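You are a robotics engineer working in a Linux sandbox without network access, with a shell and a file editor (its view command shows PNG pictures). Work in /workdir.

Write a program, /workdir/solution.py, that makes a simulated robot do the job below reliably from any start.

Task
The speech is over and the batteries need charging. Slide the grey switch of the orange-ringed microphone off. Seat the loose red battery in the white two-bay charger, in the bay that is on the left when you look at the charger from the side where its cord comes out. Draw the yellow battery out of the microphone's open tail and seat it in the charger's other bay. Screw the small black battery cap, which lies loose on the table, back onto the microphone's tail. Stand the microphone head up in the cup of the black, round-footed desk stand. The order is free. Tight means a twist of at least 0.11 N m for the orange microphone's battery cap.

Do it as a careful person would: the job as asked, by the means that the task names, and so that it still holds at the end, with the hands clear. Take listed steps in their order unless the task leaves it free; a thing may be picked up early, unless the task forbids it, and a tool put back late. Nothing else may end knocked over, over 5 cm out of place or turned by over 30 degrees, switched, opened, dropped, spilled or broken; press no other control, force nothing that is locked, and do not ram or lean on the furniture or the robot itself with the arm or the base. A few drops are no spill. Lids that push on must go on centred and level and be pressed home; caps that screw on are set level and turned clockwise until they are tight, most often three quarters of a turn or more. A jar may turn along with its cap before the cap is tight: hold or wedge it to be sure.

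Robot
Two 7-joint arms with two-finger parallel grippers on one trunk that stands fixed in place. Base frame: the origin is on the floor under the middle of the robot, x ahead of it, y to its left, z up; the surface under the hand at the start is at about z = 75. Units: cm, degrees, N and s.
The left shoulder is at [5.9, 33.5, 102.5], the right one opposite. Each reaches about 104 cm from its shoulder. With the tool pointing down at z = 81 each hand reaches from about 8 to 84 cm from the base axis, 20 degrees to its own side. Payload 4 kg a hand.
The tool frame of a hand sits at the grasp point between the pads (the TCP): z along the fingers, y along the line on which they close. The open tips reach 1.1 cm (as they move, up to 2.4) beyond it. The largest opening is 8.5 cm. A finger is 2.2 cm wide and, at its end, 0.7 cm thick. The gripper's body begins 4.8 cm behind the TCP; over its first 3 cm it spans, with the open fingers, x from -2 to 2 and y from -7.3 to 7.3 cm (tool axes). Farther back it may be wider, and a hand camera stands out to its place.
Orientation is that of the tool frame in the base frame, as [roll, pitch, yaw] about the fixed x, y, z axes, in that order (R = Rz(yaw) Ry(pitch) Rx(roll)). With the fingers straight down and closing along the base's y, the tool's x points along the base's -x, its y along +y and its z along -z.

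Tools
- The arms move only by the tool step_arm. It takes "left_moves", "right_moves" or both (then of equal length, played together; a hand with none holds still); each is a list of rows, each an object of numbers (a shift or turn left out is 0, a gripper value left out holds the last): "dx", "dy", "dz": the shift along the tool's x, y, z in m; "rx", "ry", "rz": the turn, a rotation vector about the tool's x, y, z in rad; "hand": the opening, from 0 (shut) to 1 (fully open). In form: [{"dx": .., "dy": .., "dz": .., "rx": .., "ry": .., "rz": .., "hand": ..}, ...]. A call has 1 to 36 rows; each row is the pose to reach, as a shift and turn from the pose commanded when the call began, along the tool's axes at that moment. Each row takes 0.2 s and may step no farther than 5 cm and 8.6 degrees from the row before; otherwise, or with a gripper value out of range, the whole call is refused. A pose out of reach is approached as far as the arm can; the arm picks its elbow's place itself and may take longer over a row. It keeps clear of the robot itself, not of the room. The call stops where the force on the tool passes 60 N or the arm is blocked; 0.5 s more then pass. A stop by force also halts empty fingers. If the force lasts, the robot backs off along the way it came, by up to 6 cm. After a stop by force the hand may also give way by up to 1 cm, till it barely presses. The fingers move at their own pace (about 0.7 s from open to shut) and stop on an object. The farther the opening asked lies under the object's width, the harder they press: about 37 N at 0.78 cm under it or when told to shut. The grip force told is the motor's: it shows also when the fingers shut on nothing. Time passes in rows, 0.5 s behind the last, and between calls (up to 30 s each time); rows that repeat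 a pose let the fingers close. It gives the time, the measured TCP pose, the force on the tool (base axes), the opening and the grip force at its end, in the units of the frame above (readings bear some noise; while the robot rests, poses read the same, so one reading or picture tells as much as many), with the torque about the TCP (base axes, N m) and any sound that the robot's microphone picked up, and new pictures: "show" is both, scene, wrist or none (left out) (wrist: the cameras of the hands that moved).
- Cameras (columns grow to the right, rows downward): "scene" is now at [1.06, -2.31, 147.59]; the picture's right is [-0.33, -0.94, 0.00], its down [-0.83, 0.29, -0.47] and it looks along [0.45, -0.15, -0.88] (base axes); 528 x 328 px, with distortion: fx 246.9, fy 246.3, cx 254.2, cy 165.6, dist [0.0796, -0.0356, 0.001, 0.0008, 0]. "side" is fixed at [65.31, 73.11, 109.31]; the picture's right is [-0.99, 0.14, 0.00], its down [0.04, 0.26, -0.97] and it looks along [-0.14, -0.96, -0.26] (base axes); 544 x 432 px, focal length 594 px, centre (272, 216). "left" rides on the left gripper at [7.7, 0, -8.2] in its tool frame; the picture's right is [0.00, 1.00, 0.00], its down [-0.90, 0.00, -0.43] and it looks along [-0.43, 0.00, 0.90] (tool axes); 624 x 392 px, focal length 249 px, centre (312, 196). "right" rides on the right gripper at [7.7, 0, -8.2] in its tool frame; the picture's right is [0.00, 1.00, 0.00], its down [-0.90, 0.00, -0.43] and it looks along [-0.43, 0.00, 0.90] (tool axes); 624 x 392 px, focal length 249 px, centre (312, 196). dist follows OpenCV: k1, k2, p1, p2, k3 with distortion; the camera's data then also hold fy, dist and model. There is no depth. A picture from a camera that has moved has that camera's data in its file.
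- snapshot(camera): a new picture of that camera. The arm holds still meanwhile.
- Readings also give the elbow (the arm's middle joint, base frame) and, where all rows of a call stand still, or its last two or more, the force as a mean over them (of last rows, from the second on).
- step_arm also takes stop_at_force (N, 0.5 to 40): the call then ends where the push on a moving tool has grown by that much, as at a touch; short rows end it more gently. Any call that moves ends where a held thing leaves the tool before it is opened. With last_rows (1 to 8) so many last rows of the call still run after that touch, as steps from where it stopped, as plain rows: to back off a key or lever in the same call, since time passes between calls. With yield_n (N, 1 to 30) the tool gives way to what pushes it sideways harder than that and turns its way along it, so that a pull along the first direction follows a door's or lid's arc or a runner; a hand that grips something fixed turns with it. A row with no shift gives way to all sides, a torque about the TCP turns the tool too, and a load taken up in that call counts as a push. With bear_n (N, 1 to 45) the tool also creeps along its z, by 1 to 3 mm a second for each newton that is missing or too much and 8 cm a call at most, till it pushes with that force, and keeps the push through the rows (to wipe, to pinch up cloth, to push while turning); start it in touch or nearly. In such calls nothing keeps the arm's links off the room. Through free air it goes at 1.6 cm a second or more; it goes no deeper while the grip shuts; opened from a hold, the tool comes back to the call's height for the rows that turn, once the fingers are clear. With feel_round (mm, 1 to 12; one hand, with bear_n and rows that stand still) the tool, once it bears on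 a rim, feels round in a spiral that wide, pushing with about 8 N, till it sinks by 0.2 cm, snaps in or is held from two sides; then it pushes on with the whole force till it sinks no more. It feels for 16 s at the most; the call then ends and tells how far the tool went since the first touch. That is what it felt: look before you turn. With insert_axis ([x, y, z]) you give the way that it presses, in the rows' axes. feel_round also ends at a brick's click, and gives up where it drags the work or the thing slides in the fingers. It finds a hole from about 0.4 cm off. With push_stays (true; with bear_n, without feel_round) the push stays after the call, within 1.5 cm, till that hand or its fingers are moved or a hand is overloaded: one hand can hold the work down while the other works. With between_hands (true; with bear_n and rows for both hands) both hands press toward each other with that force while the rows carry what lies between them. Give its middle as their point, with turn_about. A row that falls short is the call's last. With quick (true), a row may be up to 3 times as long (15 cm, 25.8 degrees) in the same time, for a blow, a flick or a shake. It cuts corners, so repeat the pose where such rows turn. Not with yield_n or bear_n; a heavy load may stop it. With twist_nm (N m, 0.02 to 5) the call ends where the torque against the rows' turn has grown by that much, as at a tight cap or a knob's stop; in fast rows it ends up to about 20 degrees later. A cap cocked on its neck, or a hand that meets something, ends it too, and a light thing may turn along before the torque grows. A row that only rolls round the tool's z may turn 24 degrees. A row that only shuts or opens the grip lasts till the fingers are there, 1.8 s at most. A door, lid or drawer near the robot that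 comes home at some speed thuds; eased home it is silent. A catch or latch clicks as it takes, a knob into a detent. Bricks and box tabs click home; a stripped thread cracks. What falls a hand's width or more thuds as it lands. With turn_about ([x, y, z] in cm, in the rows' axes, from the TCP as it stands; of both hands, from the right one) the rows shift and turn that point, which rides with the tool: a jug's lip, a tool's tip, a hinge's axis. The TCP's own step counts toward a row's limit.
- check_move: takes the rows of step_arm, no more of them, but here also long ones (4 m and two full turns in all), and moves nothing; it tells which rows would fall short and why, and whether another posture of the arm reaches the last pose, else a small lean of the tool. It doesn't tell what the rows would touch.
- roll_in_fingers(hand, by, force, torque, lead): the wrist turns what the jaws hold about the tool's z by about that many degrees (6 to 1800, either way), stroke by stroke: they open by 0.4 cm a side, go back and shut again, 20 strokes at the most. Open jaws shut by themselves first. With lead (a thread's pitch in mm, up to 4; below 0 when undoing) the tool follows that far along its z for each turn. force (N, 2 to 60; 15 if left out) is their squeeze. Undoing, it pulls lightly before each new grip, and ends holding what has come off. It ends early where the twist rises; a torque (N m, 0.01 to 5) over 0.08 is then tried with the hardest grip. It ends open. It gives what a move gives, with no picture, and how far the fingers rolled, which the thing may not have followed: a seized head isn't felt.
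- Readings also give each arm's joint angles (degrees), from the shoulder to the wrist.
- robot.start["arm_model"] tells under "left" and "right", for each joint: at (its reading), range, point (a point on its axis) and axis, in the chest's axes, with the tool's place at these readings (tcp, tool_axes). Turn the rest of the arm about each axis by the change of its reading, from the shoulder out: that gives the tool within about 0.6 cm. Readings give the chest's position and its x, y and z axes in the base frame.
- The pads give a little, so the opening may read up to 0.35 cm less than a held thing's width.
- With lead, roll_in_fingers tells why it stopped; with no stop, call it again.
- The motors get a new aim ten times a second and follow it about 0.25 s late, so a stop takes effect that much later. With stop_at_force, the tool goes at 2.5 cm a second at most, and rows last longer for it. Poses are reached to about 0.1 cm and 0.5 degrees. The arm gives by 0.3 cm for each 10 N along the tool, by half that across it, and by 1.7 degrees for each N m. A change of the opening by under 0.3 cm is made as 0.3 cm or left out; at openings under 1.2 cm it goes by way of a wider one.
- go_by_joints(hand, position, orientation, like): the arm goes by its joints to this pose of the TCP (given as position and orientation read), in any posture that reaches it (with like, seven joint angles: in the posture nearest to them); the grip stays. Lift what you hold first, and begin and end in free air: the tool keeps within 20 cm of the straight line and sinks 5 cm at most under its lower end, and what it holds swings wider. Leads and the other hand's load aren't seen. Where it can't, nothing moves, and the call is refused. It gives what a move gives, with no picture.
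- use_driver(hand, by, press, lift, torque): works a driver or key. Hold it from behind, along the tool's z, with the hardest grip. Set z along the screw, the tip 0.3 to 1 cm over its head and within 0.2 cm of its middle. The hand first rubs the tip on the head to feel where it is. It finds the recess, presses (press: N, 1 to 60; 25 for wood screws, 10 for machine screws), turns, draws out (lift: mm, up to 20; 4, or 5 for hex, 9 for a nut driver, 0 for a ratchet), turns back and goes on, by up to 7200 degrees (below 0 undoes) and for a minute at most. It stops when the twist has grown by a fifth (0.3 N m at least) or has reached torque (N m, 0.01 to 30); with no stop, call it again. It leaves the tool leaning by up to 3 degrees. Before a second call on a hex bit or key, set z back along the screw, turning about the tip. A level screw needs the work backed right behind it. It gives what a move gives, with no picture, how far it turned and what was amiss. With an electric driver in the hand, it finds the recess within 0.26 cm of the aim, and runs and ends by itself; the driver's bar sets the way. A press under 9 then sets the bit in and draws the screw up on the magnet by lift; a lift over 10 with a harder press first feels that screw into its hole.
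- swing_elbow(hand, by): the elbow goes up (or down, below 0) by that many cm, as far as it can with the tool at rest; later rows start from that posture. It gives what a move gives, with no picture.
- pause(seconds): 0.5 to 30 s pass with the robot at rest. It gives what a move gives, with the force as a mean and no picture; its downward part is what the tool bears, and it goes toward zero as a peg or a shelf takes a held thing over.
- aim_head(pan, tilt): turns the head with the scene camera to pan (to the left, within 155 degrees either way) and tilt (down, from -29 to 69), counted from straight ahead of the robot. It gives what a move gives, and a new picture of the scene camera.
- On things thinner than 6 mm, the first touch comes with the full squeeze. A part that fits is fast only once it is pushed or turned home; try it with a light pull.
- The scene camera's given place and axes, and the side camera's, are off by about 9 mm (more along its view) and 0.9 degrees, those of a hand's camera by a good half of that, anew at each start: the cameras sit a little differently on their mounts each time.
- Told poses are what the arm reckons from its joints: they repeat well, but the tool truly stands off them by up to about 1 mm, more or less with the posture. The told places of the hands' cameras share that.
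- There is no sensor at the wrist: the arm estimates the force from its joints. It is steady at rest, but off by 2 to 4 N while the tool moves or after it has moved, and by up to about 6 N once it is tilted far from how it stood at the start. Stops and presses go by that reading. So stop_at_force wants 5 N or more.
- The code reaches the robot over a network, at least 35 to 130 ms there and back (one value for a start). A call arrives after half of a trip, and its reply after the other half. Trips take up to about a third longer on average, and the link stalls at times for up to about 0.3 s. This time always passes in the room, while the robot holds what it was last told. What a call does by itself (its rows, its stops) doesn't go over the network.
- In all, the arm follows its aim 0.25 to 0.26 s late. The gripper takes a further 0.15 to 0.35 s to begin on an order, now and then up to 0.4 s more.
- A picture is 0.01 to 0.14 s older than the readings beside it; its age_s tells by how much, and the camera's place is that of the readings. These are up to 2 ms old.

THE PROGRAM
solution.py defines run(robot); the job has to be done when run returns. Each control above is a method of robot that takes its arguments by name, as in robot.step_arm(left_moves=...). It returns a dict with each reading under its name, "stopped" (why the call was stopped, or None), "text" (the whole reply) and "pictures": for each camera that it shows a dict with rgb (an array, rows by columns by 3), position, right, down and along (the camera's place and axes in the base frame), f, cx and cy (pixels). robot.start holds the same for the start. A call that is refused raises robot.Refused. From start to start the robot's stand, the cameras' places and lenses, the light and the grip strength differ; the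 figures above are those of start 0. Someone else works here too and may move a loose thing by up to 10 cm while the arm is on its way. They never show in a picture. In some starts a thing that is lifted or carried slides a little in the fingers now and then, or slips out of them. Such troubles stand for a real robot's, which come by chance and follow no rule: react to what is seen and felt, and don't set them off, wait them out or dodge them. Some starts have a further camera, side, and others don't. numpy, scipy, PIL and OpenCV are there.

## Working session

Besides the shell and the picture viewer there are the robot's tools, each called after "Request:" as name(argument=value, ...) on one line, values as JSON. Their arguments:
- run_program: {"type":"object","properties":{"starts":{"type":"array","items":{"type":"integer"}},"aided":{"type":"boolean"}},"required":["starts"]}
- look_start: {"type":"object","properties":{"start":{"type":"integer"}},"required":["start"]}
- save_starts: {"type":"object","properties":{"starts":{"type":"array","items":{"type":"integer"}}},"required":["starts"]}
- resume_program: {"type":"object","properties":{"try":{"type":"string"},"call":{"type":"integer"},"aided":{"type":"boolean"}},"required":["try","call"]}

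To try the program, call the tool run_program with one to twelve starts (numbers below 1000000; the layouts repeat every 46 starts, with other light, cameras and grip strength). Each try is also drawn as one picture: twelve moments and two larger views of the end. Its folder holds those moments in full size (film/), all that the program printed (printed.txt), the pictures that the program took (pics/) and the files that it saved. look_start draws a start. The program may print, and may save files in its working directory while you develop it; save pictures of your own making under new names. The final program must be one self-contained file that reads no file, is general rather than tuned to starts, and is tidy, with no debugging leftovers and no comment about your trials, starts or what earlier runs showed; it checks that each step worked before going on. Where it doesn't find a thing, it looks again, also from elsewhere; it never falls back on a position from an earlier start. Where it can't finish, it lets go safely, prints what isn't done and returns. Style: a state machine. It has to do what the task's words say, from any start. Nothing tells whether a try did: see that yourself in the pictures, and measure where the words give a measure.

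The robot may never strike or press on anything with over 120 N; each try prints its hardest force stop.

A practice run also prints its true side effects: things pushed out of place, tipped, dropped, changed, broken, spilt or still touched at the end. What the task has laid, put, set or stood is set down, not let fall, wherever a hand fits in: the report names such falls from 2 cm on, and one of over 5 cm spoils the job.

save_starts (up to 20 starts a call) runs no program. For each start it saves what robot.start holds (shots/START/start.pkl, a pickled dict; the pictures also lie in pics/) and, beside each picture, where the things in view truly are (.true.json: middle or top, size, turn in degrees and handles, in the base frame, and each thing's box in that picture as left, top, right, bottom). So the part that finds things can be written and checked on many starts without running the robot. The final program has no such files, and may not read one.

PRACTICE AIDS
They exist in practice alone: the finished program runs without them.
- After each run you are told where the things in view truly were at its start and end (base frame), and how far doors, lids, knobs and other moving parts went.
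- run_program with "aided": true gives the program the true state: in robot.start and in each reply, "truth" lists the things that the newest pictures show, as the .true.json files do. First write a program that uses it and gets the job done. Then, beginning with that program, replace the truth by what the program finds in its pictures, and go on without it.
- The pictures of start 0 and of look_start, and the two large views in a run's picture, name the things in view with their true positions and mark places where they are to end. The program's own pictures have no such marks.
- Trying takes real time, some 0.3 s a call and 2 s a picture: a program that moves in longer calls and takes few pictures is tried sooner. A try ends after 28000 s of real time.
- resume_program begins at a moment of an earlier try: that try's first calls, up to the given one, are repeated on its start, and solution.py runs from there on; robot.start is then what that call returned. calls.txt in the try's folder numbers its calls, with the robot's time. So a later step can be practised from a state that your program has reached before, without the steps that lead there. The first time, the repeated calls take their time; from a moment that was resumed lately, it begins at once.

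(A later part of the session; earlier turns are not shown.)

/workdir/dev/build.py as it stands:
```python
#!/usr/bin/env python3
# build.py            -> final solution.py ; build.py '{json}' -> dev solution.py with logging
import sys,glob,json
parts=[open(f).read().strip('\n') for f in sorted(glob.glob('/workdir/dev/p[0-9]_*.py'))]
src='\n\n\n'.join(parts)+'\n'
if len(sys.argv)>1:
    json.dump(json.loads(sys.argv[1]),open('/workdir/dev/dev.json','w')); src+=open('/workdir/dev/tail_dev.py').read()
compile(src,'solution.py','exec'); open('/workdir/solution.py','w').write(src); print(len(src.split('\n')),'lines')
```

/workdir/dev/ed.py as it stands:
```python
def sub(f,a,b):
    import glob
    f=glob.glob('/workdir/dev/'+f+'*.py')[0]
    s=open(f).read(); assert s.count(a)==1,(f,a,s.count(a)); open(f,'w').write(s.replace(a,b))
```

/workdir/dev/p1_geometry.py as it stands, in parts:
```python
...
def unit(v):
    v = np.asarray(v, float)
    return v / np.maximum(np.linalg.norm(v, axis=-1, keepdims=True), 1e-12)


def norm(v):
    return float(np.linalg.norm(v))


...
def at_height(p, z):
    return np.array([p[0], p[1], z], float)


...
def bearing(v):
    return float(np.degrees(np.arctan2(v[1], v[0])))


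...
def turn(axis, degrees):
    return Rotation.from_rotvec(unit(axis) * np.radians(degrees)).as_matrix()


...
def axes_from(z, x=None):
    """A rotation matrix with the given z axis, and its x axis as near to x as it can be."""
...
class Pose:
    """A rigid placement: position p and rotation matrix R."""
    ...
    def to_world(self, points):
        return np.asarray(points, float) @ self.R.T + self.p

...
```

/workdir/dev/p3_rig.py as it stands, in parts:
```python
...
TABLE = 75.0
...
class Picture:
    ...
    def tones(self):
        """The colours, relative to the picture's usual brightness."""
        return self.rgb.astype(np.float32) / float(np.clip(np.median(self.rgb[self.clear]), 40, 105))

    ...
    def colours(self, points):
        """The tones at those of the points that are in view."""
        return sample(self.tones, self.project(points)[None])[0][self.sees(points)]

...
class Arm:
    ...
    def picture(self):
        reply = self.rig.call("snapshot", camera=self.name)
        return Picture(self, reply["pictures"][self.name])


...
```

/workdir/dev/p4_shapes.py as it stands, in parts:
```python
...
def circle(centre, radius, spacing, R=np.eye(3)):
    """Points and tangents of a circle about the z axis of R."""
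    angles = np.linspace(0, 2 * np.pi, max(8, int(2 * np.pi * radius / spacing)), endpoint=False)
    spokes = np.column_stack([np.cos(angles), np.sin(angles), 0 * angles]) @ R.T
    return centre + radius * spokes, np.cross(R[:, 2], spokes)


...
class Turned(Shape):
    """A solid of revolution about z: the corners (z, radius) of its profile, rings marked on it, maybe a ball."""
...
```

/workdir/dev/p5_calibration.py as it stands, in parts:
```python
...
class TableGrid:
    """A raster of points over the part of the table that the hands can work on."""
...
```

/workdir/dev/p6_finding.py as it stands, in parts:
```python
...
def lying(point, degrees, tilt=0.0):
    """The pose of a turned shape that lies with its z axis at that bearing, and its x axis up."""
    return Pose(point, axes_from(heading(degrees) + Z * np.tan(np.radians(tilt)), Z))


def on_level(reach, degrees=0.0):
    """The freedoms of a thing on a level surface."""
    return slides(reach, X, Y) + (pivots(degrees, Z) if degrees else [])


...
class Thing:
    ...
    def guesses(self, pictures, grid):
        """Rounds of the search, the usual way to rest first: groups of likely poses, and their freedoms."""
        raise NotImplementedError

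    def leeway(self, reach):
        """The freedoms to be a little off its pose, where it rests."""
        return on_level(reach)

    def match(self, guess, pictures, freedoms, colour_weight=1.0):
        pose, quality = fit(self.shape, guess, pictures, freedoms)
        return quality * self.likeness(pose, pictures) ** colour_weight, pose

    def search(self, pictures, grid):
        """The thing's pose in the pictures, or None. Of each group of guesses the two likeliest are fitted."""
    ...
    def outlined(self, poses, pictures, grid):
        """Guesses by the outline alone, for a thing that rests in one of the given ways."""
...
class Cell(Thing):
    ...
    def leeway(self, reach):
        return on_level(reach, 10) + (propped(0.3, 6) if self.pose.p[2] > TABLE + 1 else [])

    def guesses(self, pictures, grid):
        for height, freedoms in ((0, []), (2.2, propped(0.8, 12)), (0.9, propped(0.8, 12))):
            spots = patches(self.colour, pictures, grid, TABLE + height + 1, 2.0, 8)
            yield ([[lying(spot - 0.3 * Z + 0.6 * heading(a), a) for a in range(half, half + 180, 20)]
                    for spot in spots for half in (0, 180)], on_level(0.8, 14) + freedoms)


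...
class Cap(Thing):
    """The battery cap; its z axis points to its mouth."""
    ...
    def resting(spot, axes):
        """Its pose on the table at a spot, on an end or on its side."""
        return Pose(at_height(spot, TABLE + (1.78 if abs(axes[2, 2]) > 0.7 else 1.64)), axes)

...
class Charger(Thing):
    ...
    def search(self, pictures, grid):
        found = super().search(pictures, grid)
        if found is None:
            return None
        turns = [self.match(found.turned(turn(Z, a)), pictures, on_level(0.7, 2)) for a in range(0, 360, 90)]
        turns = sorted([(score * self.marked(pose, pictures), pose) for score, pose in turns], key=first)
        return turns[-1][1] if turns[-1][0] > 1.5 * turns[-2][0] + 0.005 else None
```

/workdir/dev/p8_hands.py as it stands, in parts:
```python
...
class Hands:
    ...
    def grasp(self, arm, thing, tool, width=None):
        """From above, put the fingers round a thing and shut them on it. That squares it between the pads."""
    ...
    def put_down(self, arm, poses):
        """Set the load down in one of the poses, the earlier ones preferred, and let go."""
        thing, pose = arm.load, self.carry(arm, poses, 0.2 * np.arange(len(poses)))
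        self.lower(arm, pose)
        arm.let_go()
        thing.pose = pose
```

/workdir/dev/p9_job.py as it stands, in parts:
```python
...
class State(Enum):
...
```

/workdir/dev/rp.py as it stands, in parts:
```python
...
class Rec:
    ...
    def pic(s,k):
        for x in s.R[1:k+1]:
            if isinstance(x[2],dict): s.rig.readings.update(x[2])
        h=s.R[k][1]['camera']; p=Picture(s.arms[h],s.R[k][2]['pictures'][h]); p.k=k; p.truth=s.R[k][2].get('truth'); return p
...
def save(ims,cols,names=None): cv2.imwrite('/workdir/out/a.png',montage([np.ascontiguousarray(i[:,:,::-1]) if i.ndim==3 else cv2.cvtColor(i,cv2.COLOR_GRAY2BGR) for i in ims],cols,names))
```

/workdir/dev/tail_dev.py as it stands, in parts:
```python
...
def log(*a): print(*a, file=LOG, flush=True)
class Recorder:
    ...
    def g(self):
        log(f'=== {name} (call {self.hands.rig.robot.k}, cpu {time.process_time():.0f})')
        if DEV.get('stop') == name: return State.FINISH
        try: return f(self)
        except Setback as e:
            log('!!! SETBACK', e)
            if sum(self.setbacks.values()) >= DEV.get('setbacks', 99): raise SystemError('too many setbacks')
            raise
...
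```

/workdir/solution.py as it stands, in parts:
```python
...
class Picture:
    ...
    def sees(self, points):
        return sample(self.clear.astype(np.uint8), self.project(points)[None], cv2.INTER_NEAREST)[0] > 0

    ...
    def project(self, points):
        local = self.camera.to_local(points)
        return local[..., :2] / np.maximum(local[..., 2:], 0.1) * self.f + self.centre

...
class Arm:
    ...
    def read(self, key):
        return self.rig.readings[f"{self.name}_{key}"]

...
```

```bash
cd /workdir/dev; sed -n 331,620p p9*.py
```

```text
        """Whether the cap stands mouth down, with room round it, where the tail's arm can take it from straight above."""
        worker, pose = self.head_and_tail_arms[1], self.cap.pose
        return (pose.z[2] < -0.9 and norm(flat(pose.p - worker.kinematics.shoulder)) < 67
                and self.hands.room(self.cap).free[FLOOR_PLAN.index(pose.p)] > 3)

    def cap_moves(self, arm, spot):
        """Ways to move the cap with leaning fingers: the tool's axes where it lies and at the spot, and a cost.
        If its mouth is not down, the fingers' lean changes by a quarter turn that brings the mouth lower."""
        pose = self.cap.pose
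        here, there = (bearing(point - arm.kinematics.shoulder) for point in (pose.p, spot))
        if pose.z[2] < -0.7:
            for lean, aside in product((20, 32, 45, 57), (0, 30, -30)):
                yield pointing_down(here + aside, lean), pointing_down(here + aside, lean), lean / 60
            return
        for lean, aside in product((55, 65), (0, 40, -40)):
            if pose.z[2] > 0.7:
                yield pointing_down(here + aside, lean), pointing_down(there + aside, lean - 90), 0
                yield pointing_down(here + aside, lean - 90), pointing_down(there + aside, lean), 0
            else:
                yield pointing_down(bearing(pose.z), lean), pointing_down(there + aside, lean - 90), 0
                yield pointing_down(bearing(-pose.z), lean - 90), pointing_down(there + aside, lean), 0

    def stage_cap(self):
        """Move the cap to a handy place."""
        hands, cap, places = self.hands, self.cap, []
        shoulder = self.head_and_tail_arms[1].kinematics.shoulder
        outward = flat(cap.pose.p - shoulder)
        wanted = cap.pose.p - unit(outward) * max(norm(outward) - 56, 0)
        spots = [wanted + shift for shift in hands.room(cap).vacancies([wanted], 5)[:60]]
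        spot = min(spots, key=lambda spot: norm(flat(spot - shoulder)) > 65)

        def options(room):
            places.clear()
            for arm in hands.arms:
                for before, after, cost in self.cap_moves(arm, spot):
                    tool = gripping(cap.pose.p + 0.7 * Z * (cap.pose.z[2] < -0.7), before, 0.8, cap.width)
                    grip = cap.pose.inverse() @ tool
                    places.append(cap.resting(spot, after @ grip.R.T))
                    there = places[-1] @ grip
                    route = room.route(tool, there, load_bulk(cap, grip.inverse()))
                    yield grip, route + [there], cost + room.crowding([there], cap.width + 1.2)

        arm, grip, number = hands.approach(hands.arms, cap, options, cap.width + 2.4)
        hands.grasp(arm, cap, cap.pose @ grip)
        hands.put_down(arm, [places[number]])
        if cap.pose.z[2] > -0.7:
            return State.LOOK
        return State.CHOOSE

    def on_neck(self, microphone, centre, yaw):
        """The tool pose along the erect microphone's axis that grips a cap whose centre is that far along it."""
        return gripping(microphone.to_world((centre - 1.72) * Z), axes_from(microphone.z, heading(yaw)), CAP_DEPTH, self.cap.width)

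    def screwing(self, microphone, yaw):
        """The poses that the hand with the cap goes through at the erect microphone."""
        return [self.on_neck(microphone, centre, yaw - turned) for centre, turned in
                ((CAP_SET - 7, 0), (CAP_SET, 0), (CAP_SET, 75), (CAP_SET, 150))]

    def erect_microphone(self):
        """Stand the microphone on its head, held by one hand, with its neck leaning toward the other one."""
        hands, microphone = self.hands, self.microphone
        holder, worker = self.head_and_tail_arms
        inward = worker.kinematics.outward
        middle = np.array([51, -9 * inward, TABLE + 2.53])
        stands = []
        for shift, degrees in product(hands.room(microphone).vacancies([middle], 5.5, spacing=4)[:7], (60, 78, 96)):
            up = Z * np.cos(np.radians(15)) + heading(inward * degrees) * np.sin(np.radians(15))
            pose = Pose(middle + shift + 18 * up, axes_from(-up, -heading(inward * degrees)))
            entry, *poses = self.screwing(pose, inward * (degrees - 90))
            strain = worker.kinematics.best_posture(entry, worker.path(poses, step=8, angle=15, start=entry))[1]
            near_cap = max(13 - norm(flat(pose.p - self.cap.pose.p)), 0) if self.cap.pose else 0
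            stands.append((pose, inward * (degrees - 90), strain + near_cap + norm(shift) / 20))

        def options(room):
            for pose, _, cost in stands:
                erect = pose @ MICROPHONE_GRIP
                route = room.route(microphone.pose @ MICROPHONE_GRIP, erect, load_bulk(microphone, MICROPHONE_GRIP.inverse()))
                yield MICROPHONE_GRIP, route + [erect], cost + room.crowding([erect], microphone.width)

        _, grip, number = hands.approach([holder], microphone, options, microphone.width + 2.4)
        hands.grasp(holder, microphone, microphone.pose @ grip)
        pose, self.yaw, _ = stands[number]
        self.holder = holder
        self.await_microphone(worker, pose)
        hands.lower(holder, hands.carry(holder, [pose]))
        return State.TIGHTEN_CAP if self.cap_on else State.SET_CAP

    def await_microphone(self, worker, erect):
        """Bring the free hand to wait at the side, in a posture that suits its work with the cap."""
        screwing, aside = self.screwing(erect, self.yaw), worker.kinematics.outward * Y
        if self.cap_on:
            plans, costs = [[screwing[0].shifted(16 * aside)] + screwing], None
        else:
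            room = Room(np.maximum(self.hands.clutter, relief([Placed(self.microphone.shape, erect)])), [self.stand, self.charger])
            tools = [gripping(self.cap.pose.p + 1.72 * Z, pointing_down(self.yaw + turned), CAP_DEPTH, self.cap.width)
                     for turned in (0, 40, -40, 80, -80)]
            high = screwing[0].p[2]
            plans = [[tool.at(at_height(tool.p, CROSSING)).shifted(8 * aside), tool.raised(HOVER), tool,
                      tool.at(at_height(tool.p, high))] + screwing for tool in tools]
            costs = [room.crowding([tool], self.cap.width + 2.4) + i / 10 for i, tool in enumerate(tools)]
        way = self.hands.set_out([worker], plans, costs, self.cap.width + 2.4, checked=1)
        worker.busy, self.cap_axes = True, way.plan[1].R

    def set_cap(self):
        """Fetch the cap, set it level on the neck and start its thread."""
        hands, cap, microphone, holder = self.hands, self.cap, self.microphone, self.holder
        worker, expected = hands.other(holder), cap.pose

        def over_cap():
            return gripping(cap.pose.p + 1.72 * Z, self.cap_axes, CAP_DEPTH, cap.width)

        def holding_cap(centre):
            tool = self.on_neck(microphone.pose, centre, self.yaw)
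            return Pose(microphone.pose.to_world(centre * Z), tool.R) @ Pose(worker.hold.p, swing(Z, worker.hold.z)).inverse()

        def on_rim():
            return microphone.pose.to_local((worker.pose @ worker.hold).p)[2] < CAP_SET - 0.35

        worker.move(over_cap().at(at_height(over_cap().p, CROSSING)), over_cap().raised(HOVER))
        rests = any(hands.sight(cap, [worker.picture()]) < STEADY for _ in range(2))
        if not rests or cap.pose.gap(expected)[0] > 2:
            raise Setback("the battery cap is no longer where it was")
        hands.grasp(worker, cap, over_cap())
        above = holding_cap(CAP_SET - 7)
        worker.move(worker.aim.raised(2), step=1.2)
        worker.move(worker.aim.at(at_height(worker.aim.p, above.p[2])), above)
        for gap in (7, 1.6, 1.3):
            worker.move(holding_cap(CAP_SET - gap))
            pictures = [worker.picture(), holder.picture()]
            hands.sight_held(holder, pictures)
            hands.sight_held(worker, pictures)
        worker.move(holding_cap(CAP_SET - 1.0))
        worker.feel(holding_cap(CAP_SET + 0.6), 6, step=0.1)
        if on_rim():
            worker.run([worker.aim] * 2, bear_n=6, feel_round=4)
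            worker.aim = worker.pose
        if on_rim():
            worker.move(holding_cap(CAP_SET - 3))
            raise Setback("the battery cap does not go onto the neck")
        worker.origin = None
        self.mark_cap(True)
        start, centre = worker.aim, (worker.aim @ worker.hold).p
        worker.run([start.turned(turn(microphone.pose.z, 7.5 * i), centre) for i in range(1, 21)], bear_n=5)
        worker.aim = worker.pose
        worker.let_go()
        worker.busy = True
        return State.TIGHTEN_CAP

    def tighten_cap(self):
        """Turn the cap stroke by stroke until the twist has risen and the gap is closed."""
        hands, cap, microphone, holder = self.hands, self.cap, self.microphone, self.holder
        worker, tight = hands.other(holder), False
        for _ in range(6):
            worker.move(self.on_neck(microphone.pose, CAP_SET - 5, self.yaw), opening=cap.width + 1.6)
            pictures = [worker.picture(), holder.picture()]
            hands.sight_held(holder, pictures)
            cap.pose = microphone.pose @ Pose(CAP_SET * Z)
            if not cap.confirm(pictures, slides(0.6, cap.pose.z) + slides(0.15, cap.pose.x, cap.pose.y) + pivots(6, cap.pose.x, cap.pose.y)):
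                raise Setback("the battery cap is not on the neck")
            sits, cap.pose = microphone.pose.inverse() @ cap.pose, None
            if tight and sits.p[2] > CAP_HOME - 0.2 and angle_between(sits.z, Z) < 6:
                self.done.add(Goal.CAP)
                worker.busy = False
                worker.move(worker.aim.backed(3).shifted(16 * worker.kinematics.outward * Y))
                return State.STAND_MICROPHONE if self.stand.pose else State.RECOVER
            tool = self.on_neck(microphone.pose, sits.p[2], self.yaw)
            worker.move(tool.backed(3))
            if worker.feel(tool, 8) and worker.pose.gap(tool)[0] > 0.5:
                raise Setback("the fingers met something before they were round the battery cap")
            reply = hands.rig.call("roll_in_fingers", hand=worker.name, by=540, force=30, torque=TWIST, lead=3)
            tight = "rose" in (reply["stopped"] or "") and reply["fingers rolled"] < 45
            worker.aim = worker.pose
            worker.move(worker.aim.backed(4), opening=cap.width + 1.6, step=1)
        raise Setback("the battery cap does not get tight")

    # ------------------------------------------------------------ the stand

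    def standing(self, arm):
        """Poses of the microphone in the stand's cup, for several bearings of the hand that holds it."""
        straight = bearing(self.stand.pose.p - arm.kinematics.shoulder)
        neck = self.stand.pose.p + (Stand.FLOOR + 2.65) * Z
        return [Pose(neck, axes_from(Z, -heading(straight + aside))) for aside in (0, 15, -15, 30, -30, 45, -45)]

    def take_microphone(self):
        hands, microphone = self.hands, self.microphone

        def options(room):
            for arm, roll in product(hands.arms, (0, 360, -360)):
                for pose in self.standing(arm)[:3]:
                    stood = pose @ MICROPHONE_GRIP
                    route = room.route(microphone.pose @ MICROPHONE_GRIP, stood, load_bulk(microphone, MICROPHONE_GRIP.inverse()), roll)
                    yield MICROPHONE_GRIP, route + [stood], len(route) / 100

        self.holder, grip, _ = hands.approach(hands.arms, microphone, options, microphone.width + 2.4)
        hands.grasp(self.holder, microphone, microphone.pose @ grip)
        return State.STAND_MICROPHONE

    def watch_stand(self, watcher):
        """Bring the free hand to where it sees the stand's cup from the side, and look."""
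        cup = self.stand.pose.p + Stand.RIM * Z
        carrier = bearing(cup - self.hands.other(watcher).kinematics.shoulder)
        views = [(viewing(cup, carrier - watcher.kinematics.outward * aside, slope, 26), abs(aside - 85) / 40)
                 for aside in (85, 70, 100, 55) for slope in (42, 55)]
        self.hands.set_out([watcher], [[view] for view, _ in views], [cost for _, cost in views], FULL_OPENING)
        return self.hands.sight(self.stand, [watcher.picture()])

    def stand_microphone(self):
        """Turn the microphone head up and lower it into the cup, watched by the free hand."""
        hands, microphone, stand, holder = self.hands, self.microphone, self.stand, self.holder
        watcher, self.goal = hands.other(holder), Goal.STAND
        clear_of_rim = Stand.RIM - Stand.FLOOR + 2
        moved, offsets = np.inf, [np.zeros(3)] + [0.35 * heading(a) for a in (0, 180, 60, 240, 120, 300)]
        for _ in range(12):
            if moved > 3:
                if self.watch_stand(watcher) > 3:
                    continue
                poses, room = self.standing(holder), hands.room(microphone, stand)
                costs = [room.crowding([pose @ holder.hold.inverse()], 6) + i / 8 for i, pose in enumerate(poses)]
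                axes = hands.carry(holder, poses, costs).R
            goal = Pose(self.standing(holder)[0].p, axes)
            holder.move((goal @ holder.hold.inverse()).raised(clear_of_rim), step=2)
            pictures = [watcher.picture(), holder.picture()]
            moved = hands.sight(stand, pictures[:1])
            hands.sight_held(holder, pictures)
            goal = Pose(self.standing(holder)[0].p, axes)
            tail = microphone.pose.to_world(-2.65 * Z)
            if norm(flat(tail - goal.p)) < 0.4 and angle_between(microphone.pose.z, Z) < 3:
                offsets.append(offsets.pop(0))
                holder.move((goal @ holder.hold.inverse()).raised(clear_of_rim - 0.7).shifted(offsets[-1]))
                hands.lower(holder, goal.shifted(offsets[-1]))
                if microphone.pose.p[2] < goal.p[2] + 1:
                    break
                holder.move(holder.aim.raised(max(goal.p[2] + clear_of_rim - microphone.pose.p[2], 1)))
        else:
            raise Setback("the microphone does not go into the stand's cup")
        holder.grip(6)
        holder.let_go(back=6)
        holder.move(holder.aim.backed(6).raised(8))
        microphone.pose = goal
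        return State.CHECK_STAND

    def check_stand(self):
        """Look at the microphone in the cup while the hands draw away from it."""
        for _ in range(3):
            pictures = [arm.picture() for arm in self.hands.arms]
            stands = self.microphone.confirm(pictures, propped(0.6, 4) + on_level(0.3))
            for arm in self.hands.arms:
                arm.run(arm.path([arm.aim.backed(4).raised(2)]))
            if stands:
                self.done.add(Goal.STAND)
                return State.FINISH
        raise Setback("the microphone does not stand in the cup")

    # ------------------------------------------------------------ setbacks and the end

    def free_hands(self):
        """Put back what has been lifted, and let go; the smaller load first."""
        for arm in sorted(self.hands.arms, key=lambda arm: arm.load is self.microphone):
            arm.aim = arm.pose
            if arm.origin and arm.opening > 0.5:
                if not self.hands.other(arm).load:
                    self.hands.park(self.hands.other(arm))
                self.hands.put_down(arm, [arm.origin.turned(turn(Z, degrees)) for degrees in (0, 15, -15)])
            elif arm.aim.p[2] < CROSSING + 8:
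                arm.let_go()
            arm.busy, arm.load, arm.origin = False, None, None

    def recover(self):
        self.free_hands()
        return State.LOOK

    def finish(self):
        if Goal.STAND not in self.done:
            try:
                self.free_hands()
                for arm in self.hands.arms:
                    self.hands.park(arm)
            except MISHAPS as setback:
                print(f"The hands could not be cleared: {setback}.")
        for goal in Goal:
            if goal not in self.done:
                print(f"Not done: {goal.value}.")


def run(robot):
    Job(robot).run()
```

```bash
cd /workdir/dev; cat tail_dev.py rp.py patch/flip.py t_survey.py; cat show.py
```

```text
# ================================================================ development only
import pickle, os, json, time, traceback
np.set_printoptions(precision=2, suppress=True, linewidth=200)
LOG = None
FITS = []
TOLD = set()
def log(*a): print(*a, file=LOG, flush=True)
class Recorder:
    """logs + records; replays the first calls of an earlier run"""
    def __init__(s, robot, replay=None, upto=0):
        s.robot, s.k, s.replay, s.upto = robot, 0, replay, upto
        s.Refused = robot.Refused
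        s.start = replay[0] if replay else robot.start
        s.out = open('record.pkl', 'wb'); pickle.dump(s.start, s.out)
    def __getattr__(s, control):
        def call(**a):
            s.k += 1
            if s.k <= s.upto:
                name, _, r = s.replay[s.k]
                assert name == control, f'replay diverged at {s.k}: {name} recorded, {control} asked'
            else:
                try: r = getattr(s.robot, control)(**a)
                except s.Refused as e: r = str(e)
            pickle.dump((control, a, r), s.out); s.out.flush()
            if isinstance(r, str): log(f'#{s.k} REFUSED', control, r[:200]); raise s.Refused(r)
            if control == 'check_move':
                if 'fall short' in r['text']: log(f'#{s.k} check', r['text'][:200])
            elif control == 'snapshot':
                r['pictures'][a['camera']]['k'] = s.k
                for t in r.get('truth', []):
                    if any(n in t['name'] for n in DEV.get('truth', [])):
                        line = ' '.join(map(str, ['   TRUTH', t['name'][-12:], *[t[k] for k in ('centre', 'yaw', 'tilt', 'now') if k in t]]))
                        if line not in TOLD: TOLD.add(line); log(line)
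            else:
                hs = [h for h in ('left', 'right') if h + '_moves' in a or a.get('hand') == h] or ['left', 'right']
                extra = [l[:200] for l in r['text'].split('\n') if not l.startswith(('clock', 'left', 'right', 'chest', 'head pan')) and l and l != r['stopped']]
                opts = {k: v for k, v in a.items() if not k.endswith('moves') and k not in ('position', 'orientation', 'like', 'hand')}
                for h in hs: log(f"#{s.k} t={r['clock']:.0f} {control[:4]}", *[f'{k[:4]}={v}' for k, v in opts.items()], h[0].upper(), r[h + '_position'], np.round(r[h + '_orientation']).astype(int).tolist(), f"F={r[h+'_wrist_force']} w={r[h+'_grip_width']} q={np.round(r[h+'_joint angles']).astype(int).tolist()}", (r['stopped'] or '')[:100], *extra)
            return r
        return call
def read_record(run):
    out = []
    with open(run + '/record.pkl', 'rb') as f:
        while True:
            try: out.append(pickle.load(f))
            except Exception: return out
_pinit = Picture.__init__
def _picture(self, arm, data): _pinit(self, arm, data); self.k = data.get('k', 0)
Picture.__init__ = _picture
def _note(kind, thing, pose, pictures, score):
    ks = [p.k for p in pictures]
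    log(f'   {kind} {thing.name} pics {ks if len(ks) < 4 else len(ks)} score {score:.2f}', 'NONE' if pose is None else f'p={pose.p} z={pose.z} x={pose.x}')
    if pose is not None:
        for p in pictures if len(pictures) < 4 else []:
            FITS.append((p.k, thing.name, p.project(trace(thing.shape, pose, p)[0])))
        pickle.dump(FITS, open('fits.pkl', 'wb'))
_match, _search, _confirm, _knob = Thing.match, Thing.search, Thing.confirm, Microphone.knob
SEEN = []
def match(self, *a): r = _match(self, *a); SEEN.append(r); return r
def search(self, pictures, grid): SEEN.clear(); r = _search(self, pictures, grid); len(pictures) > 3 and _note('search', self, r, pictures, max([s for s, _ in SEEN] + [0])); return r
def confirm(self, pictures, *a):
    SEEN.clear(); before = self.pose; r = _confirm(self, pictures, *a); sc, pose = [m for m in SEEN if m[1] is self.pose][0] if r else max(SEEN, key=first)
    _note(f'confirm({r},{np.round(pose.gap(before), 2)})', self, pose, pictures, sc); return r
def knob(self, pictures): r = _knob(self, pictures); log('   knob', r and np.round(r, 2)); return r
Thing.match, Thing.search, Thing.confirm, Microphone.knob = match, search, confirm, knob
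_held = Hands.sight_held
def held(arm, pictures):
    before = arm.hold; _held(arm, pictures); d = arm.hold.gap(before)
    log(f'   hold {arm.name} p={arm.hold.p} z={arm.hold.z}', f'SLID {arm.load.name} {np.round(d, 2)}' if d[0] > 0.35 or d[1] > 3.5 else '')
Hands.sight_held = staticmethod(held)
_sight = Hands.sight
def sight(thing, pictures):
    d = _sight(thing, pictures)
    if d > 1.2: log(f'   MOVED {thing.name} {d:.1f}')
    return d
Hands.sight = staticmethod(sight)
_set_out = Hands.set_out
def set_out(self, arms, plans, *a, **k):
    t = time.process_time(); w = _set_out(self, arms, plans, *a, **k)
    if len(plans) > 1: log(f'   way {w.arm.name} no {w.number}/{len(plans)} cost {w.cost:.2f} cpu {time.process_time()-t:.1f}')
    return w
Hands.set_out = set_out
def _wrap(name):
    f = getattr(Job, name)
    def g(self):
        log(f'=== {name} (call {self.hands.rig.robot.k}, cpu {time.process_time():.0f})')
        if DEV.get('stop') == name: return State.FINISH
        try: return f(self)
        except Setback as e:
            log('!!! SETBACK', e)
            if sum(self.setbacks.values()) >= DEV.get('setbacks', 99): raise SystemError('too many setbacks')
            raise
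    setattr(Job, name, g)
def main(robot, dev, replay=None, upto=0):
    global LOG, DEV
    DEV = dev; LOG = open('log.txt', 'w')
    for p in DEV.get("patch", []): exec(open("/workdir/dev/patch/" + p).read(), globals())
    for st in State:
        if st is not State.FINISH: _wrap(st.name.lower())
    try: Job(Recorder(robot, replay, upto)).run()
    except SystemError: print('STOPPED at setback')
    except Exception: log(traceback.format_exc()); print('EXC', traceback.format_exc()[-300:])
def run(robot):
    dev = json.load(open('/workdir/dev/dev.json'))
    r = dev.get('resume')
    main(robot, dev, read_record('/workdir/runs/' + r[0]) if r else None, r[1] if r else 0)
# offline access to a dev run: pic(k), and replay(run) with the current code
import glob,os,sys,pickle,time
for f in sorted(glob.glob('/workdir/dev/p[0-9]_*.py')): exec(compile(open(f).read(),f,'exec'))
np.set_printoptions(precision=2,suppress=True,linewidth=170)
sys.path.insert(0,'/workdir/dev'); from m import montage
def rundir(r): return sorted(glob.glob('/workdir/runs/'+r+'*'))[0]
def read_record(run):
    out=[]
    with open(run+'/record.pkl','rb') as f:
        while True:
            try: out.append(pickle.load(f))
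            except Exception: return out
class Rec:
    def __init__(s,r):
        s.dir=rundir(r); s.R=read_record(s.dir); s.start=s.R[0]; s.rig=Rig(s); s.arms={'left':s.rig.left,'right':s.rig.right}
        s.ks=[k for k,x in enumerate(s.R) if k and x[0]=='snapshot']
        f=s.dir+'/mounts.pkl'
        if not os.path.exists(f):
            calibrate([s.pic(k) for k in s.ks[:8]]); pickle.dump({h:(a.mount.p,a.mount.R,a.offset) for h,a in s.arms.items()},open(f,'wb'))
        for h,(p,R,o) in pickle.load(open(f,'rb')).items(): s.arms[h].mount=Pose(p,R); s.arms[h].offset=o
    def pic(s,k):
        for x in s.R[1:k+1]:
            if isinstance(x[2],dict): s.rig.readings.update(x[2])
        h=s.R[k][1]['camera']; p=Picture(s.arms[h],s.R[k][2]['pictures'][h]); p.k=k; p.truth=s.R[k][2].get('truth'); return p
def draw(p,items,scale=2,crop=None,gamma=.7):
    im=(255*(cv2.resize(p.rgb,None,fx=scale,fy=scale,interpolation=cv2.INTER_CUBIC)/255.)**gamma).astype(np.uint8); allp=[]
    for sh,pose in items:
        pts,_=trace(sh,pose,p); px=(p.project(pts)+.5)*scale-.5; allp.append(px)
        for (x,y),v in zip(px,p.sees(pts)):
            if abs(x)<5000 and abs(y)<5000: cv2.circle(im,(int(round(x)),int(round(y))),1 if scale>2 else 0,(0,255,0) if v else (255,0,255),-1)
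    if crop:
        c=np.vstack(allp); c=((c.min(0)+c.max(0))/2).astype(int); im=cv2.getRectSubPix(im,crop,(float(np.clip(c[0],0,im.shape[1]-1)),float(np.clip(c[1],0,im.shape[0]-1))))
    return im
def save(ims,cols,names=None): cv2.imwrite('/workdir/out/a.png',montage([np.ascontiguousarray(i[:,:,::-1]) if i.ndim==3 else cv2.cvtColor(i,cv2.COLOR_GRAY2BGR) for i in ims],cols,names))
# turns the cap mouth up, by way of its side, with surveys in between; nothing else
def _choose(self):
    n = self.n = getattr(self, 'n', 0) + 1
    self.goal = Goal.CAP
    if n == 1: self.cap.pose = self.cap.pose @ Pose([0, 0, 0], turn(X, 180))
    if n == 2:
        if self.cap.pose is None or abs(self.cap.pose.z[2]) > .5: self.cap.pose = self.kept
        if self.cap.pose.z @ self.kept.z < 0: self.cap.pose = self.cap.pose @ Pose([0, 0, 0], turn(X, 180))
    return State.STAGE_CAP if n < 3 else State.FINISH
Job.choose = _choose
_stage = Job.stage_cap
def _st(self): _stage(self); self.kept = self.cap.pose; return State.LOOK
Job.stage_cap = _st
def _sight0(thing, pictures):
    before = thing.pose; thing.confirm(pictures, thing.leeway(0.7)); return thing.pose.gap(before)[0]
Hands.sight = staticmethod(_sight0)
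# all surveys of the given runs: search for both cells again, compare with the truth; and lies_in at every press picture
exec(open('/workdir/dev/rp.py').read())
import re
for run in sys.argv[1:]:
  for d in sorted(glob.glob('/workdir/runs/'+run+'*')):
    r=Rec(os.path.basename(d)); L=open(d+'/log.txt').read(); out=[]
    marks=[(int(k),s) for s,k in re.findall(r'=== (\w+) \(call (\d+)',L)]
    for k0,s in marks:
        ks=[k for k in r.ks if k>k0 and [m for m in marks if m[0]<k][-1][0]==k0]
        if s not in('look','press_cell') or not ks: continue
        P=[r.pic(k) for k in ks]; T={(t['name'],tuple(t.get('centre',()))):t for p in P for t in p.truth}.values()
        ch=[t for t in T if t['name']=='cell charger']
        if not ch: continue
        c=Charger(); c.pose=Pose([*ch[-1]['centre'][:2],75],turn(Z,ch[-1]['yaw']+90))
        c.confirm(P[:8] if s=='look' else P[:1],c.leeway(.4)); cells=[Cell('r',RED,-1),Cell('y',YELLOW,1)]
        if s=='press_cell': out.append('P['+' '.join('%.2f'%x.two_toned(c.pose@x.bay,-2.1,[p]) for p in P[:2] for x in cells)+']'); continue
        for x in cells:
            if x.lies_in(c,P): out.append(x.name+':bay%.2f'%x.two_toned(c.pose@x.bay,-2.1,P)); continue
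            pose=x.search(P,TableGrid(.4))
            if pose is None: out.append(x.name+':-'); continue
            e=min(norm(pose.p-t['centre']) for t in T if t['name']=='rechargeable cell')
            out.append('%s:%.2f/e%.1f/%.0f'%(x.name,x.match(pose,P,on_level(.1))[0],e,bearing(pose.z)))
    print(d[-11:],*out,flush=True)
#!/usr/bin/env python3
# show.py RUN cols scale k[:crop] ... : pictures of a dev run with the fitted outlines
import sys,pickle,glob,cv2,numpy as np
sys.path.insert(0,'/workdir/dev'); from m import montage
run=sorted(glob.glob('/workdir/runs/'+sys.argv[1]+'*'))[0]; cols,sc=int(sys.argv[2]),float(sys.argv[3]); R=[]
with open(run+'/record.pkl','rb') as f:
    while True:
        try: R.append(pickle.load(f))
        except Exception: break
try: F=pickle.load(open(run+'/fits.pkl','rb'))
except Exception: F=[]
ims=[];names=[]
for a in sys.argv[4:]:
    k=int(a.split(':')[0]); _,arg,r=R[k]; im=cv2.resize(r['pictures'][arg['camera']]['rgb'][:,:,::-1],None,fx=sc,fy=sc,interpolation=cv2.INTER_CUBIC if sc>1 else cv2.INTER_AREA)
    im=(255*(im/255.)**.7).astype(np.uint8)
    for kk,n,px in F:
        if kk==k:
            for x,y in (px+.5)*sc-.5:
                if abs(x)<5000 and abs(y)<5000: cv2.circle(im,(int(round(x)),int(round(y))),0,(0,255,0),-1)
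    if ':' in a: x0,y0,x1,y1=[int(int(v)*sc) for v in a.split(':')[1].split(',')]; im=im[y0:y1,x0:x1]
    ims.append(im); names.append(f"{k} {arg['camera']}")
cv2.imwrite('/workdir/out/a.png',montage(ims,cols,names))
```

```bash
cd /workdir/dev; ./build.py; cp ../solution.py ../solution_backup_0816.py
cat > t_mouth.py <<'E'
exec(open('/workdir/dev/rp.py').read())
ims=[];names=[]
for run,k0,k1,c,z in (('033_start28',41,73,(56.8,5.0,76.65),(0.8,0.6,0)),('033_start28',83,112,(56.2,4.6,76.8),(0,0,1)),('033_start28',0,31,(70,-2,76.8),(0,0,-1))):
    r=Rec(run)
    for k in [k for k in r.ks if k0<=k<=k1][:9]:
        p=r.pic(k)
        t=[t for t in p.truth if 'battery cap' in t['name']]
        if not t: continue
        cc=np.array(t[0]['centre']); px=p.project(cc)
        if not p.sees(cc[None])[0]: continue
        im=cv2.getRectSubPix(p.rgb,(56,56),tuple(map(float,px)))
        im=(255*(cv2.resize(im,None,fx=3,fy=3,interpolation=cv2.INTER_CUBIC)/255.)**.55).astype(np.uint8)
        ims.append(im); names.append(str(k))
save(ims,7,names)
E
python3 t_mouth.py
```

```text
1920 lines
```

View /workdir/out/a.png

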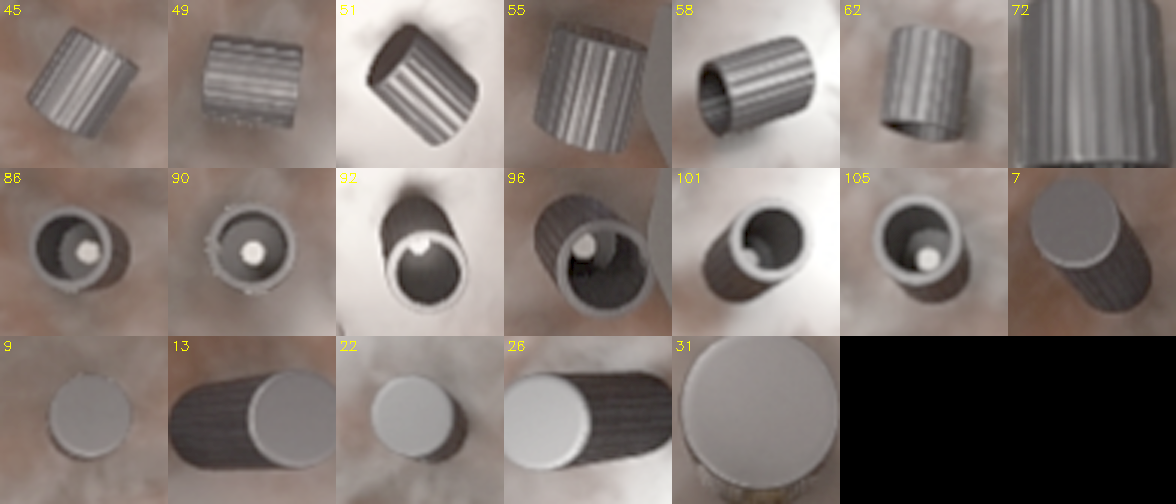

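```bash
cd /workdir/dev; cat > t_mouth.py <<'E'
exec(open('/workdir/dev/rp.py').read())
for run,k0,k1,z in (('033_start28',41,71,(0.8,0.6,0)),('033_start29',40,71,(0.84,-0.54,0)),('033_start28',83,112,(0,0,1)),('033_start29',83,112,(0,0,1)),('033_start28',0,31,(0,0,-1)),('033_start29',0,31,(0,0,-1)),('032_start20',0,31,(0,0,-1)),('032_start24',0,31,(0,0,-1))):
    r=Rec(run); P=[r.pic(k) for k in r.ks if k0<=k<=k1][:8]
    t=[t for p in P for t in p.truth if 'battery cap' in t['name']][0]
    c=Cap(); g=Pose(t['centre'],axes_from(np.array(z,float),Z if z[2]==0 else X)); c.pose=g
    s,pose=c.match(g,P,c.leeway(.5))
    c.shape=Turned([(-1.72, 1.63), (1.8, 1.63)],rings=[(1.8,1.33)])
    s2=c.match(g,P,c.leeway(.5))[0]; s3=c.match(g@Pose([0,0,.08],turn(X,180)),P,c.leeway(.5))[0]
    out=[]
    for p,end in product(P,(1,-1)):
        face=pose.to_world(np.vstack([circle(1.76*end*Z,rad,.4)[0] for rad in (.3,.7,1.1,1.3)]))
        facing=end*pose.z@unit(p.camera.p-face.mean(0)); tones=p.colours(face)
        if facing>.2 and len(tones)==len(face):
            lo,hi=np.percentile(np.log(tones.mean(1)+.1),(10,90)); out.append('%s f%.2f:%.2f'%('M' if end>0 else 'c',facing,hi-lo))
    print(run,z,'%.2f ring %.2f flipped %.2f'%(s,s2,s3),pose.p,*out)
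E
python3 t_mouth.py
```

```text
033_start28 (0.8, 0.6, 0) 0.38 ring 0.37 flipped 0.37 [56.78  4.88 76.7 ] M f0.33:0.54 c f0.41:1.14 c f0.22:0.88
033_start29 (0.84, -0.54, 0) 0.37 ring 0.35 flipped 0.36 [57.22  0.27 76.7 ] c f0.34:0.71 M f0.22:0.62 M f0.41:0.21
033_start28 (0, 0, 1) 0.30 ring 0.34 flipped 0.31 [56.23  4.56 76.8 ] M f0.95:1.23 M f1.00:1.03 M f0.88:1.89 M f0.87:2.07 M f0.94:1.63
033_start29 (0, 0, 1) 0.35 ring 0.39 flipped 0.35 [53.05 -1.4  76.8 ] M f0.92:1.01 M f0.97:1.45 M f0.95:1.41 M f0.98:1.78 M f0.86:1.58
033_start28 (0, 0, -1) 0.53 ring 0.53 flipped 0.38 [74.96  2.89 76.8 ] c f0.73:0.03 c f0.80:0.04 c f0.99:0.12 c f0.72:0.12 c f0.70:0.09 c f0.96:0.09 c f0.69:0.16
033_start29 (0, 0, -1) 0.55 ring 0.55 flipped 0.39 [75.02 -1.97 76.8 ] c f0.71:0.08 c f0.96:0.08 c f0.69:0.17 c f0.73:0.07 c f0.79:0.06 c f0.99:0.11 c f0.72:0.16
032_start20 (0, 0, -1) 0.50 ring 0.50 flipped 0.36 [69.95 -2.01 76.8 ] c f0.77:0.13 c f0.85:0.12 c f0.96:0.11 c f0.74:0.10 c f0.79:0.08 c f0.86:0.08 c f0.99:0.14 c f0.77:0.20
032_start24 (0, 0, -1) 0.51 ring 0.51 flipped 0.37 [75.03 -1.99 76.8 ] c f0.69:0.07 c f0.96:0.09 c f0.67:0.18 c f0.73:0.07 c f0.80:0.07 c f0.99:0.13 c f0.73:0.17
```

```bash
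cd /workdir/dev; cat > t_mouth.py <<'E'
exec(open('/workdir/dev/rp.py').read())
grid=TableGrid(.4)
for run,k0,k1 in (('033_start28',41,71),('033_start29',40,71),('033_start28',83,112),('033_start29',83,112),('033_start28',0,31),('032_start20',0,31),('032_start24',0,31),('032_start27',0,31),('031_start13',0,31)):
    r=Rec(run); P=[r.pic(k) for k in r.ks if k0<=k<=k1][:8]
    t=[t for p in P for t in p.truth if 'battery cap' in t['name']][0]
    c=Cap(); c.shape=Turned([(-1.72, 1.63), (1.8, 1.63)],rings=[(1.8,1.33)]); out=[]
    rounds=list(c.guesses(P,grid)); rounds.insert(1,(c.outlined([Pose(Z*(TABLE+1.72))],P,grid),on_level(.6)))
    for groups,fr in rounds:
        M=[c.match(g[0],P,fr) for g in groups]
        near=[s for s,p in M if norm(p.p-t['centre'])<2]; far=[(round(s,2),*np.round(p.p[:2]).astype(int).tolist()) for s,p in M if norm(p.p-t['centre'])>=2]
        out.append('near %.2f far %s |'%(max(near+[0]),max(far+[(0,)])))
    print(run,k0,*out,flush=True)
E
time python3 t_mouth.py
```

```text
033_start28 41 near 0.10 far (0.02, 22, -42) | near 0.00 far (0.02, 22, -42) | near 0.38 far (0.08, 22, -42) |
033_start29 40 near 0.00 far (0.0, 54, 24) | near 0.10 far (0.0, 54, 24) | near 0.36 far (0.03, 54, 23) |
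033_start28 83 near 0.31 far (0.02, 23, -41) | near 0.35 far (0.02, 22, -42) | near 0.00 far (0.03, 22, -42) |
033_start29 83 near 0.37 far (0.0, 47, -20) | near 0.41 far (0.12, 34, 1) | near 0.00 far (0.25, 52, 33) |
033_start28 0 near 0.53 far (0.02, 22, -42) | near 0.39 far (0.02, 22, -42) | near 0.00 far (0.15, 52, 33) |
032_start20 0 near 0.50 far (0.14, 29, 0) | near 0.36 far (0.14, 29, 0) | near 0.00 far (0.07, 45, 28) |
032_start24 0 near 0.52 far (0.0, 66, 18) | near 0.37 far (0.04, 67, 41) | near 0.14 far (0.14, 33, 1) |
032_start27 0 near 0.57 far (0.12, 39, -32) | near 0.41 far (0.1, 39, -33) | near 0.16 far (0.28, 37, 35) |
031_start13 0 near 0.53 far (0.02, 48, -16) | near 0.38 far (0.07, 27, -13) | near 0.00 far (0.19, 52, 40) |
real	1m18.724s
user	1m21.149s
sys	0m0.365s
```

```bash
cd /workdir/dev; python3 - <<'E'
from ed import sub
sub('p4','CAP = Turned([(-1.72, 1.63), (1.8, 1.63)])','CAP = Turned([(-1.72, 1.63), (1.8, 1.63)], rings=[(1.8, 1.33)])')
sub('p6','''    def guesses(self, pictures, grid):
        yield self.outlined([Pose(Z * (TABLE + 1.8), axes_from(-Z))], pictures, grid), on_level(0.6)
        yield self.outlined([lying(Z * (TABLE + 1.65), a) for a in range(0, 180, 20)], pictures, grid), on_level(0.6, 16)
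''','''    def standing_at(self, spot, pictures):
        """Its pose on an end at a spot: the closed end is up if the top is of one even tone."""
        top = np.vstack([circle(at_height(spot, TABLE + 3.5), radius, 0.4)[0] for radius in (0.4, 0.8, 1.2)])
        tones = [np.log(picture.colours(top).mean(1) + 0.1) for picture in pictures if picture.sees(top).all()]
        hollow = tones and np.median([np.ptp(np.percentile(tone, (10, 90))) for tone in tones]) > 0.6
        return self.resting(spot, axes_from(Z if hollow else -Z))

    def guesses(self, pictures, grid):
        """The pictures don't tell which way a lying cap points, so it is taken to point much as before."""
        upright = self.outlined([self.resting(Z, axes_from(-Z))], pictures, grid)
        yield [[self.standing_at(pose.p, pictures)] for pose, in upright], on_level(0.6)
        before = bearing(self.pose.z) if self.pose else 0
        sideways = [self.resting(Z, lying(Z, before + a).R) for a in range(-80, 100, 20)]
        yield self.outlined(sideways, pictures, grid), on_level(0.6, 16)
''')
sub('p9','''        hands.grasp(arm, cap, cap.pose @ grip)
        hands.put_down(arm, [places[number]])
        if cap.pose.z[2] > -0.7:
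            return State.LOOK
        return State.CHOOSE
''','''        was_lying = abs(cap.pose.z[2]) < 0.7
        hands.grasp(arm, cap, cap.pose @ grip)
        hands.put_down(arm, [places[number]])
        return State.LOOK if was_lying else State.CHOOSE
''')
sub('p9','''        """Move the cap to a handy place."""''','''        """Move the cap to a handy place. If it has been stood up from its side, look which end is up."""''')
E
cat > t_mouth.py <<'E'
exec(open('/workdir/dev/rp.py').read())
grid=TableGrid(.4)
for run,k0,k1 in (('033_start28',41,71),('033_start29',40,71),('033_start28',83,112),('033_start29',83,112),('033_start28',0,31),('032_start20',0,31),('032_start24',0,31),('032_start27',0,31),('031_start13',0,31),('033_start28',31,33),('033_start28',72,72),('033_start29',73,73)):
    r=Rec(run); P=[r.pic(k) for k in r.ks if k0<=k<=k1][:8]
    t=[t for p in P for t in p.truth if 'battery cap' in t['name']][0]
    c=Cap(); f=c.search(P,grid)
    if f is None: print(run,k0,None); continue
    top = np.vstack([circle(at_height(f.p+[.15,.15,0], TABLE + 3.5), radius, 0.4)[0] for radius in (0.4, 0.8, 1.2)])
    tones = [np.log(picture.colours(top).mean(1) + 0.1) for picture in P if picture.sees(top).all()]
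    print(run,k0,f.p-t['centre'],f.z,'%.2f'%c.match(f,P,on_level(.1))[0],np.array([np.ptp(np.percentile(tone, (10, 90))) for tone in tones]),flush=True)
E
time python3 t_mouth.py
```

```text
033_start28 41 [-0.02 -0.11 -0.06] [0.8 0.6 0. ] 0.39 [0.7  0.52 0.95 0.76 0.53]
033_start29 40 [-0.07  0.08 -0.06] [ 0.84 -0.54  0.  ] 0.36 [0.47 0.64 0.89 0.67 0.77 0.89]
033_start28 83 [ 0.02 -0.06 -0.02] [0. 0. 1.] 0.34 [1.48 0.97 2.06 2.23 1.91]
033_start29 83 [ 0.03 -0.   -0.02] [0. 0. 1.] 0.40 [1.38 1.89 2.47 1.81 2.16 1.74]
033_start28 0 [-0.02 -0.12 -0.02] [ 0.  0. -1.] 0.53 [0.03 0.04 0.1  0.11 0.08 0.11 0.14]
032_start20 0 [-0.04 -0.02 -0.02] [ 0.  0. -1.] 0.50 [0.13 0.12 0.1  0.18 0.07 0.07 0.12 0.18]
032_start24 0 [ 0.03  0.01 -0.02] [ 0.  0. -1.] 0.52 [0.07 0.08 0.21 0.07 0.07 0.13 0.16]
032_start27 0 [ 0.01  0.07 -0.02] [ 0.  0. -1.] 0.56 [0.06 0.06 0.18 0.04 0.1  0.1 ]
031_start13 0 [ 0.02 -0.07 -0.02] [ 0.  0. -1.] 0.53 [0.04 0.04 0.08 0.17 0.09 0.12 0.13]
033_start28 31 [15.49 27.64 -0.16] [ 0.81 -0.59  0.  ] 0.27 [1.09]
033_start28 72 None
033_start29 73 None
real	0m26.212s
user	0m27.391s
sys	0m0.327s
```

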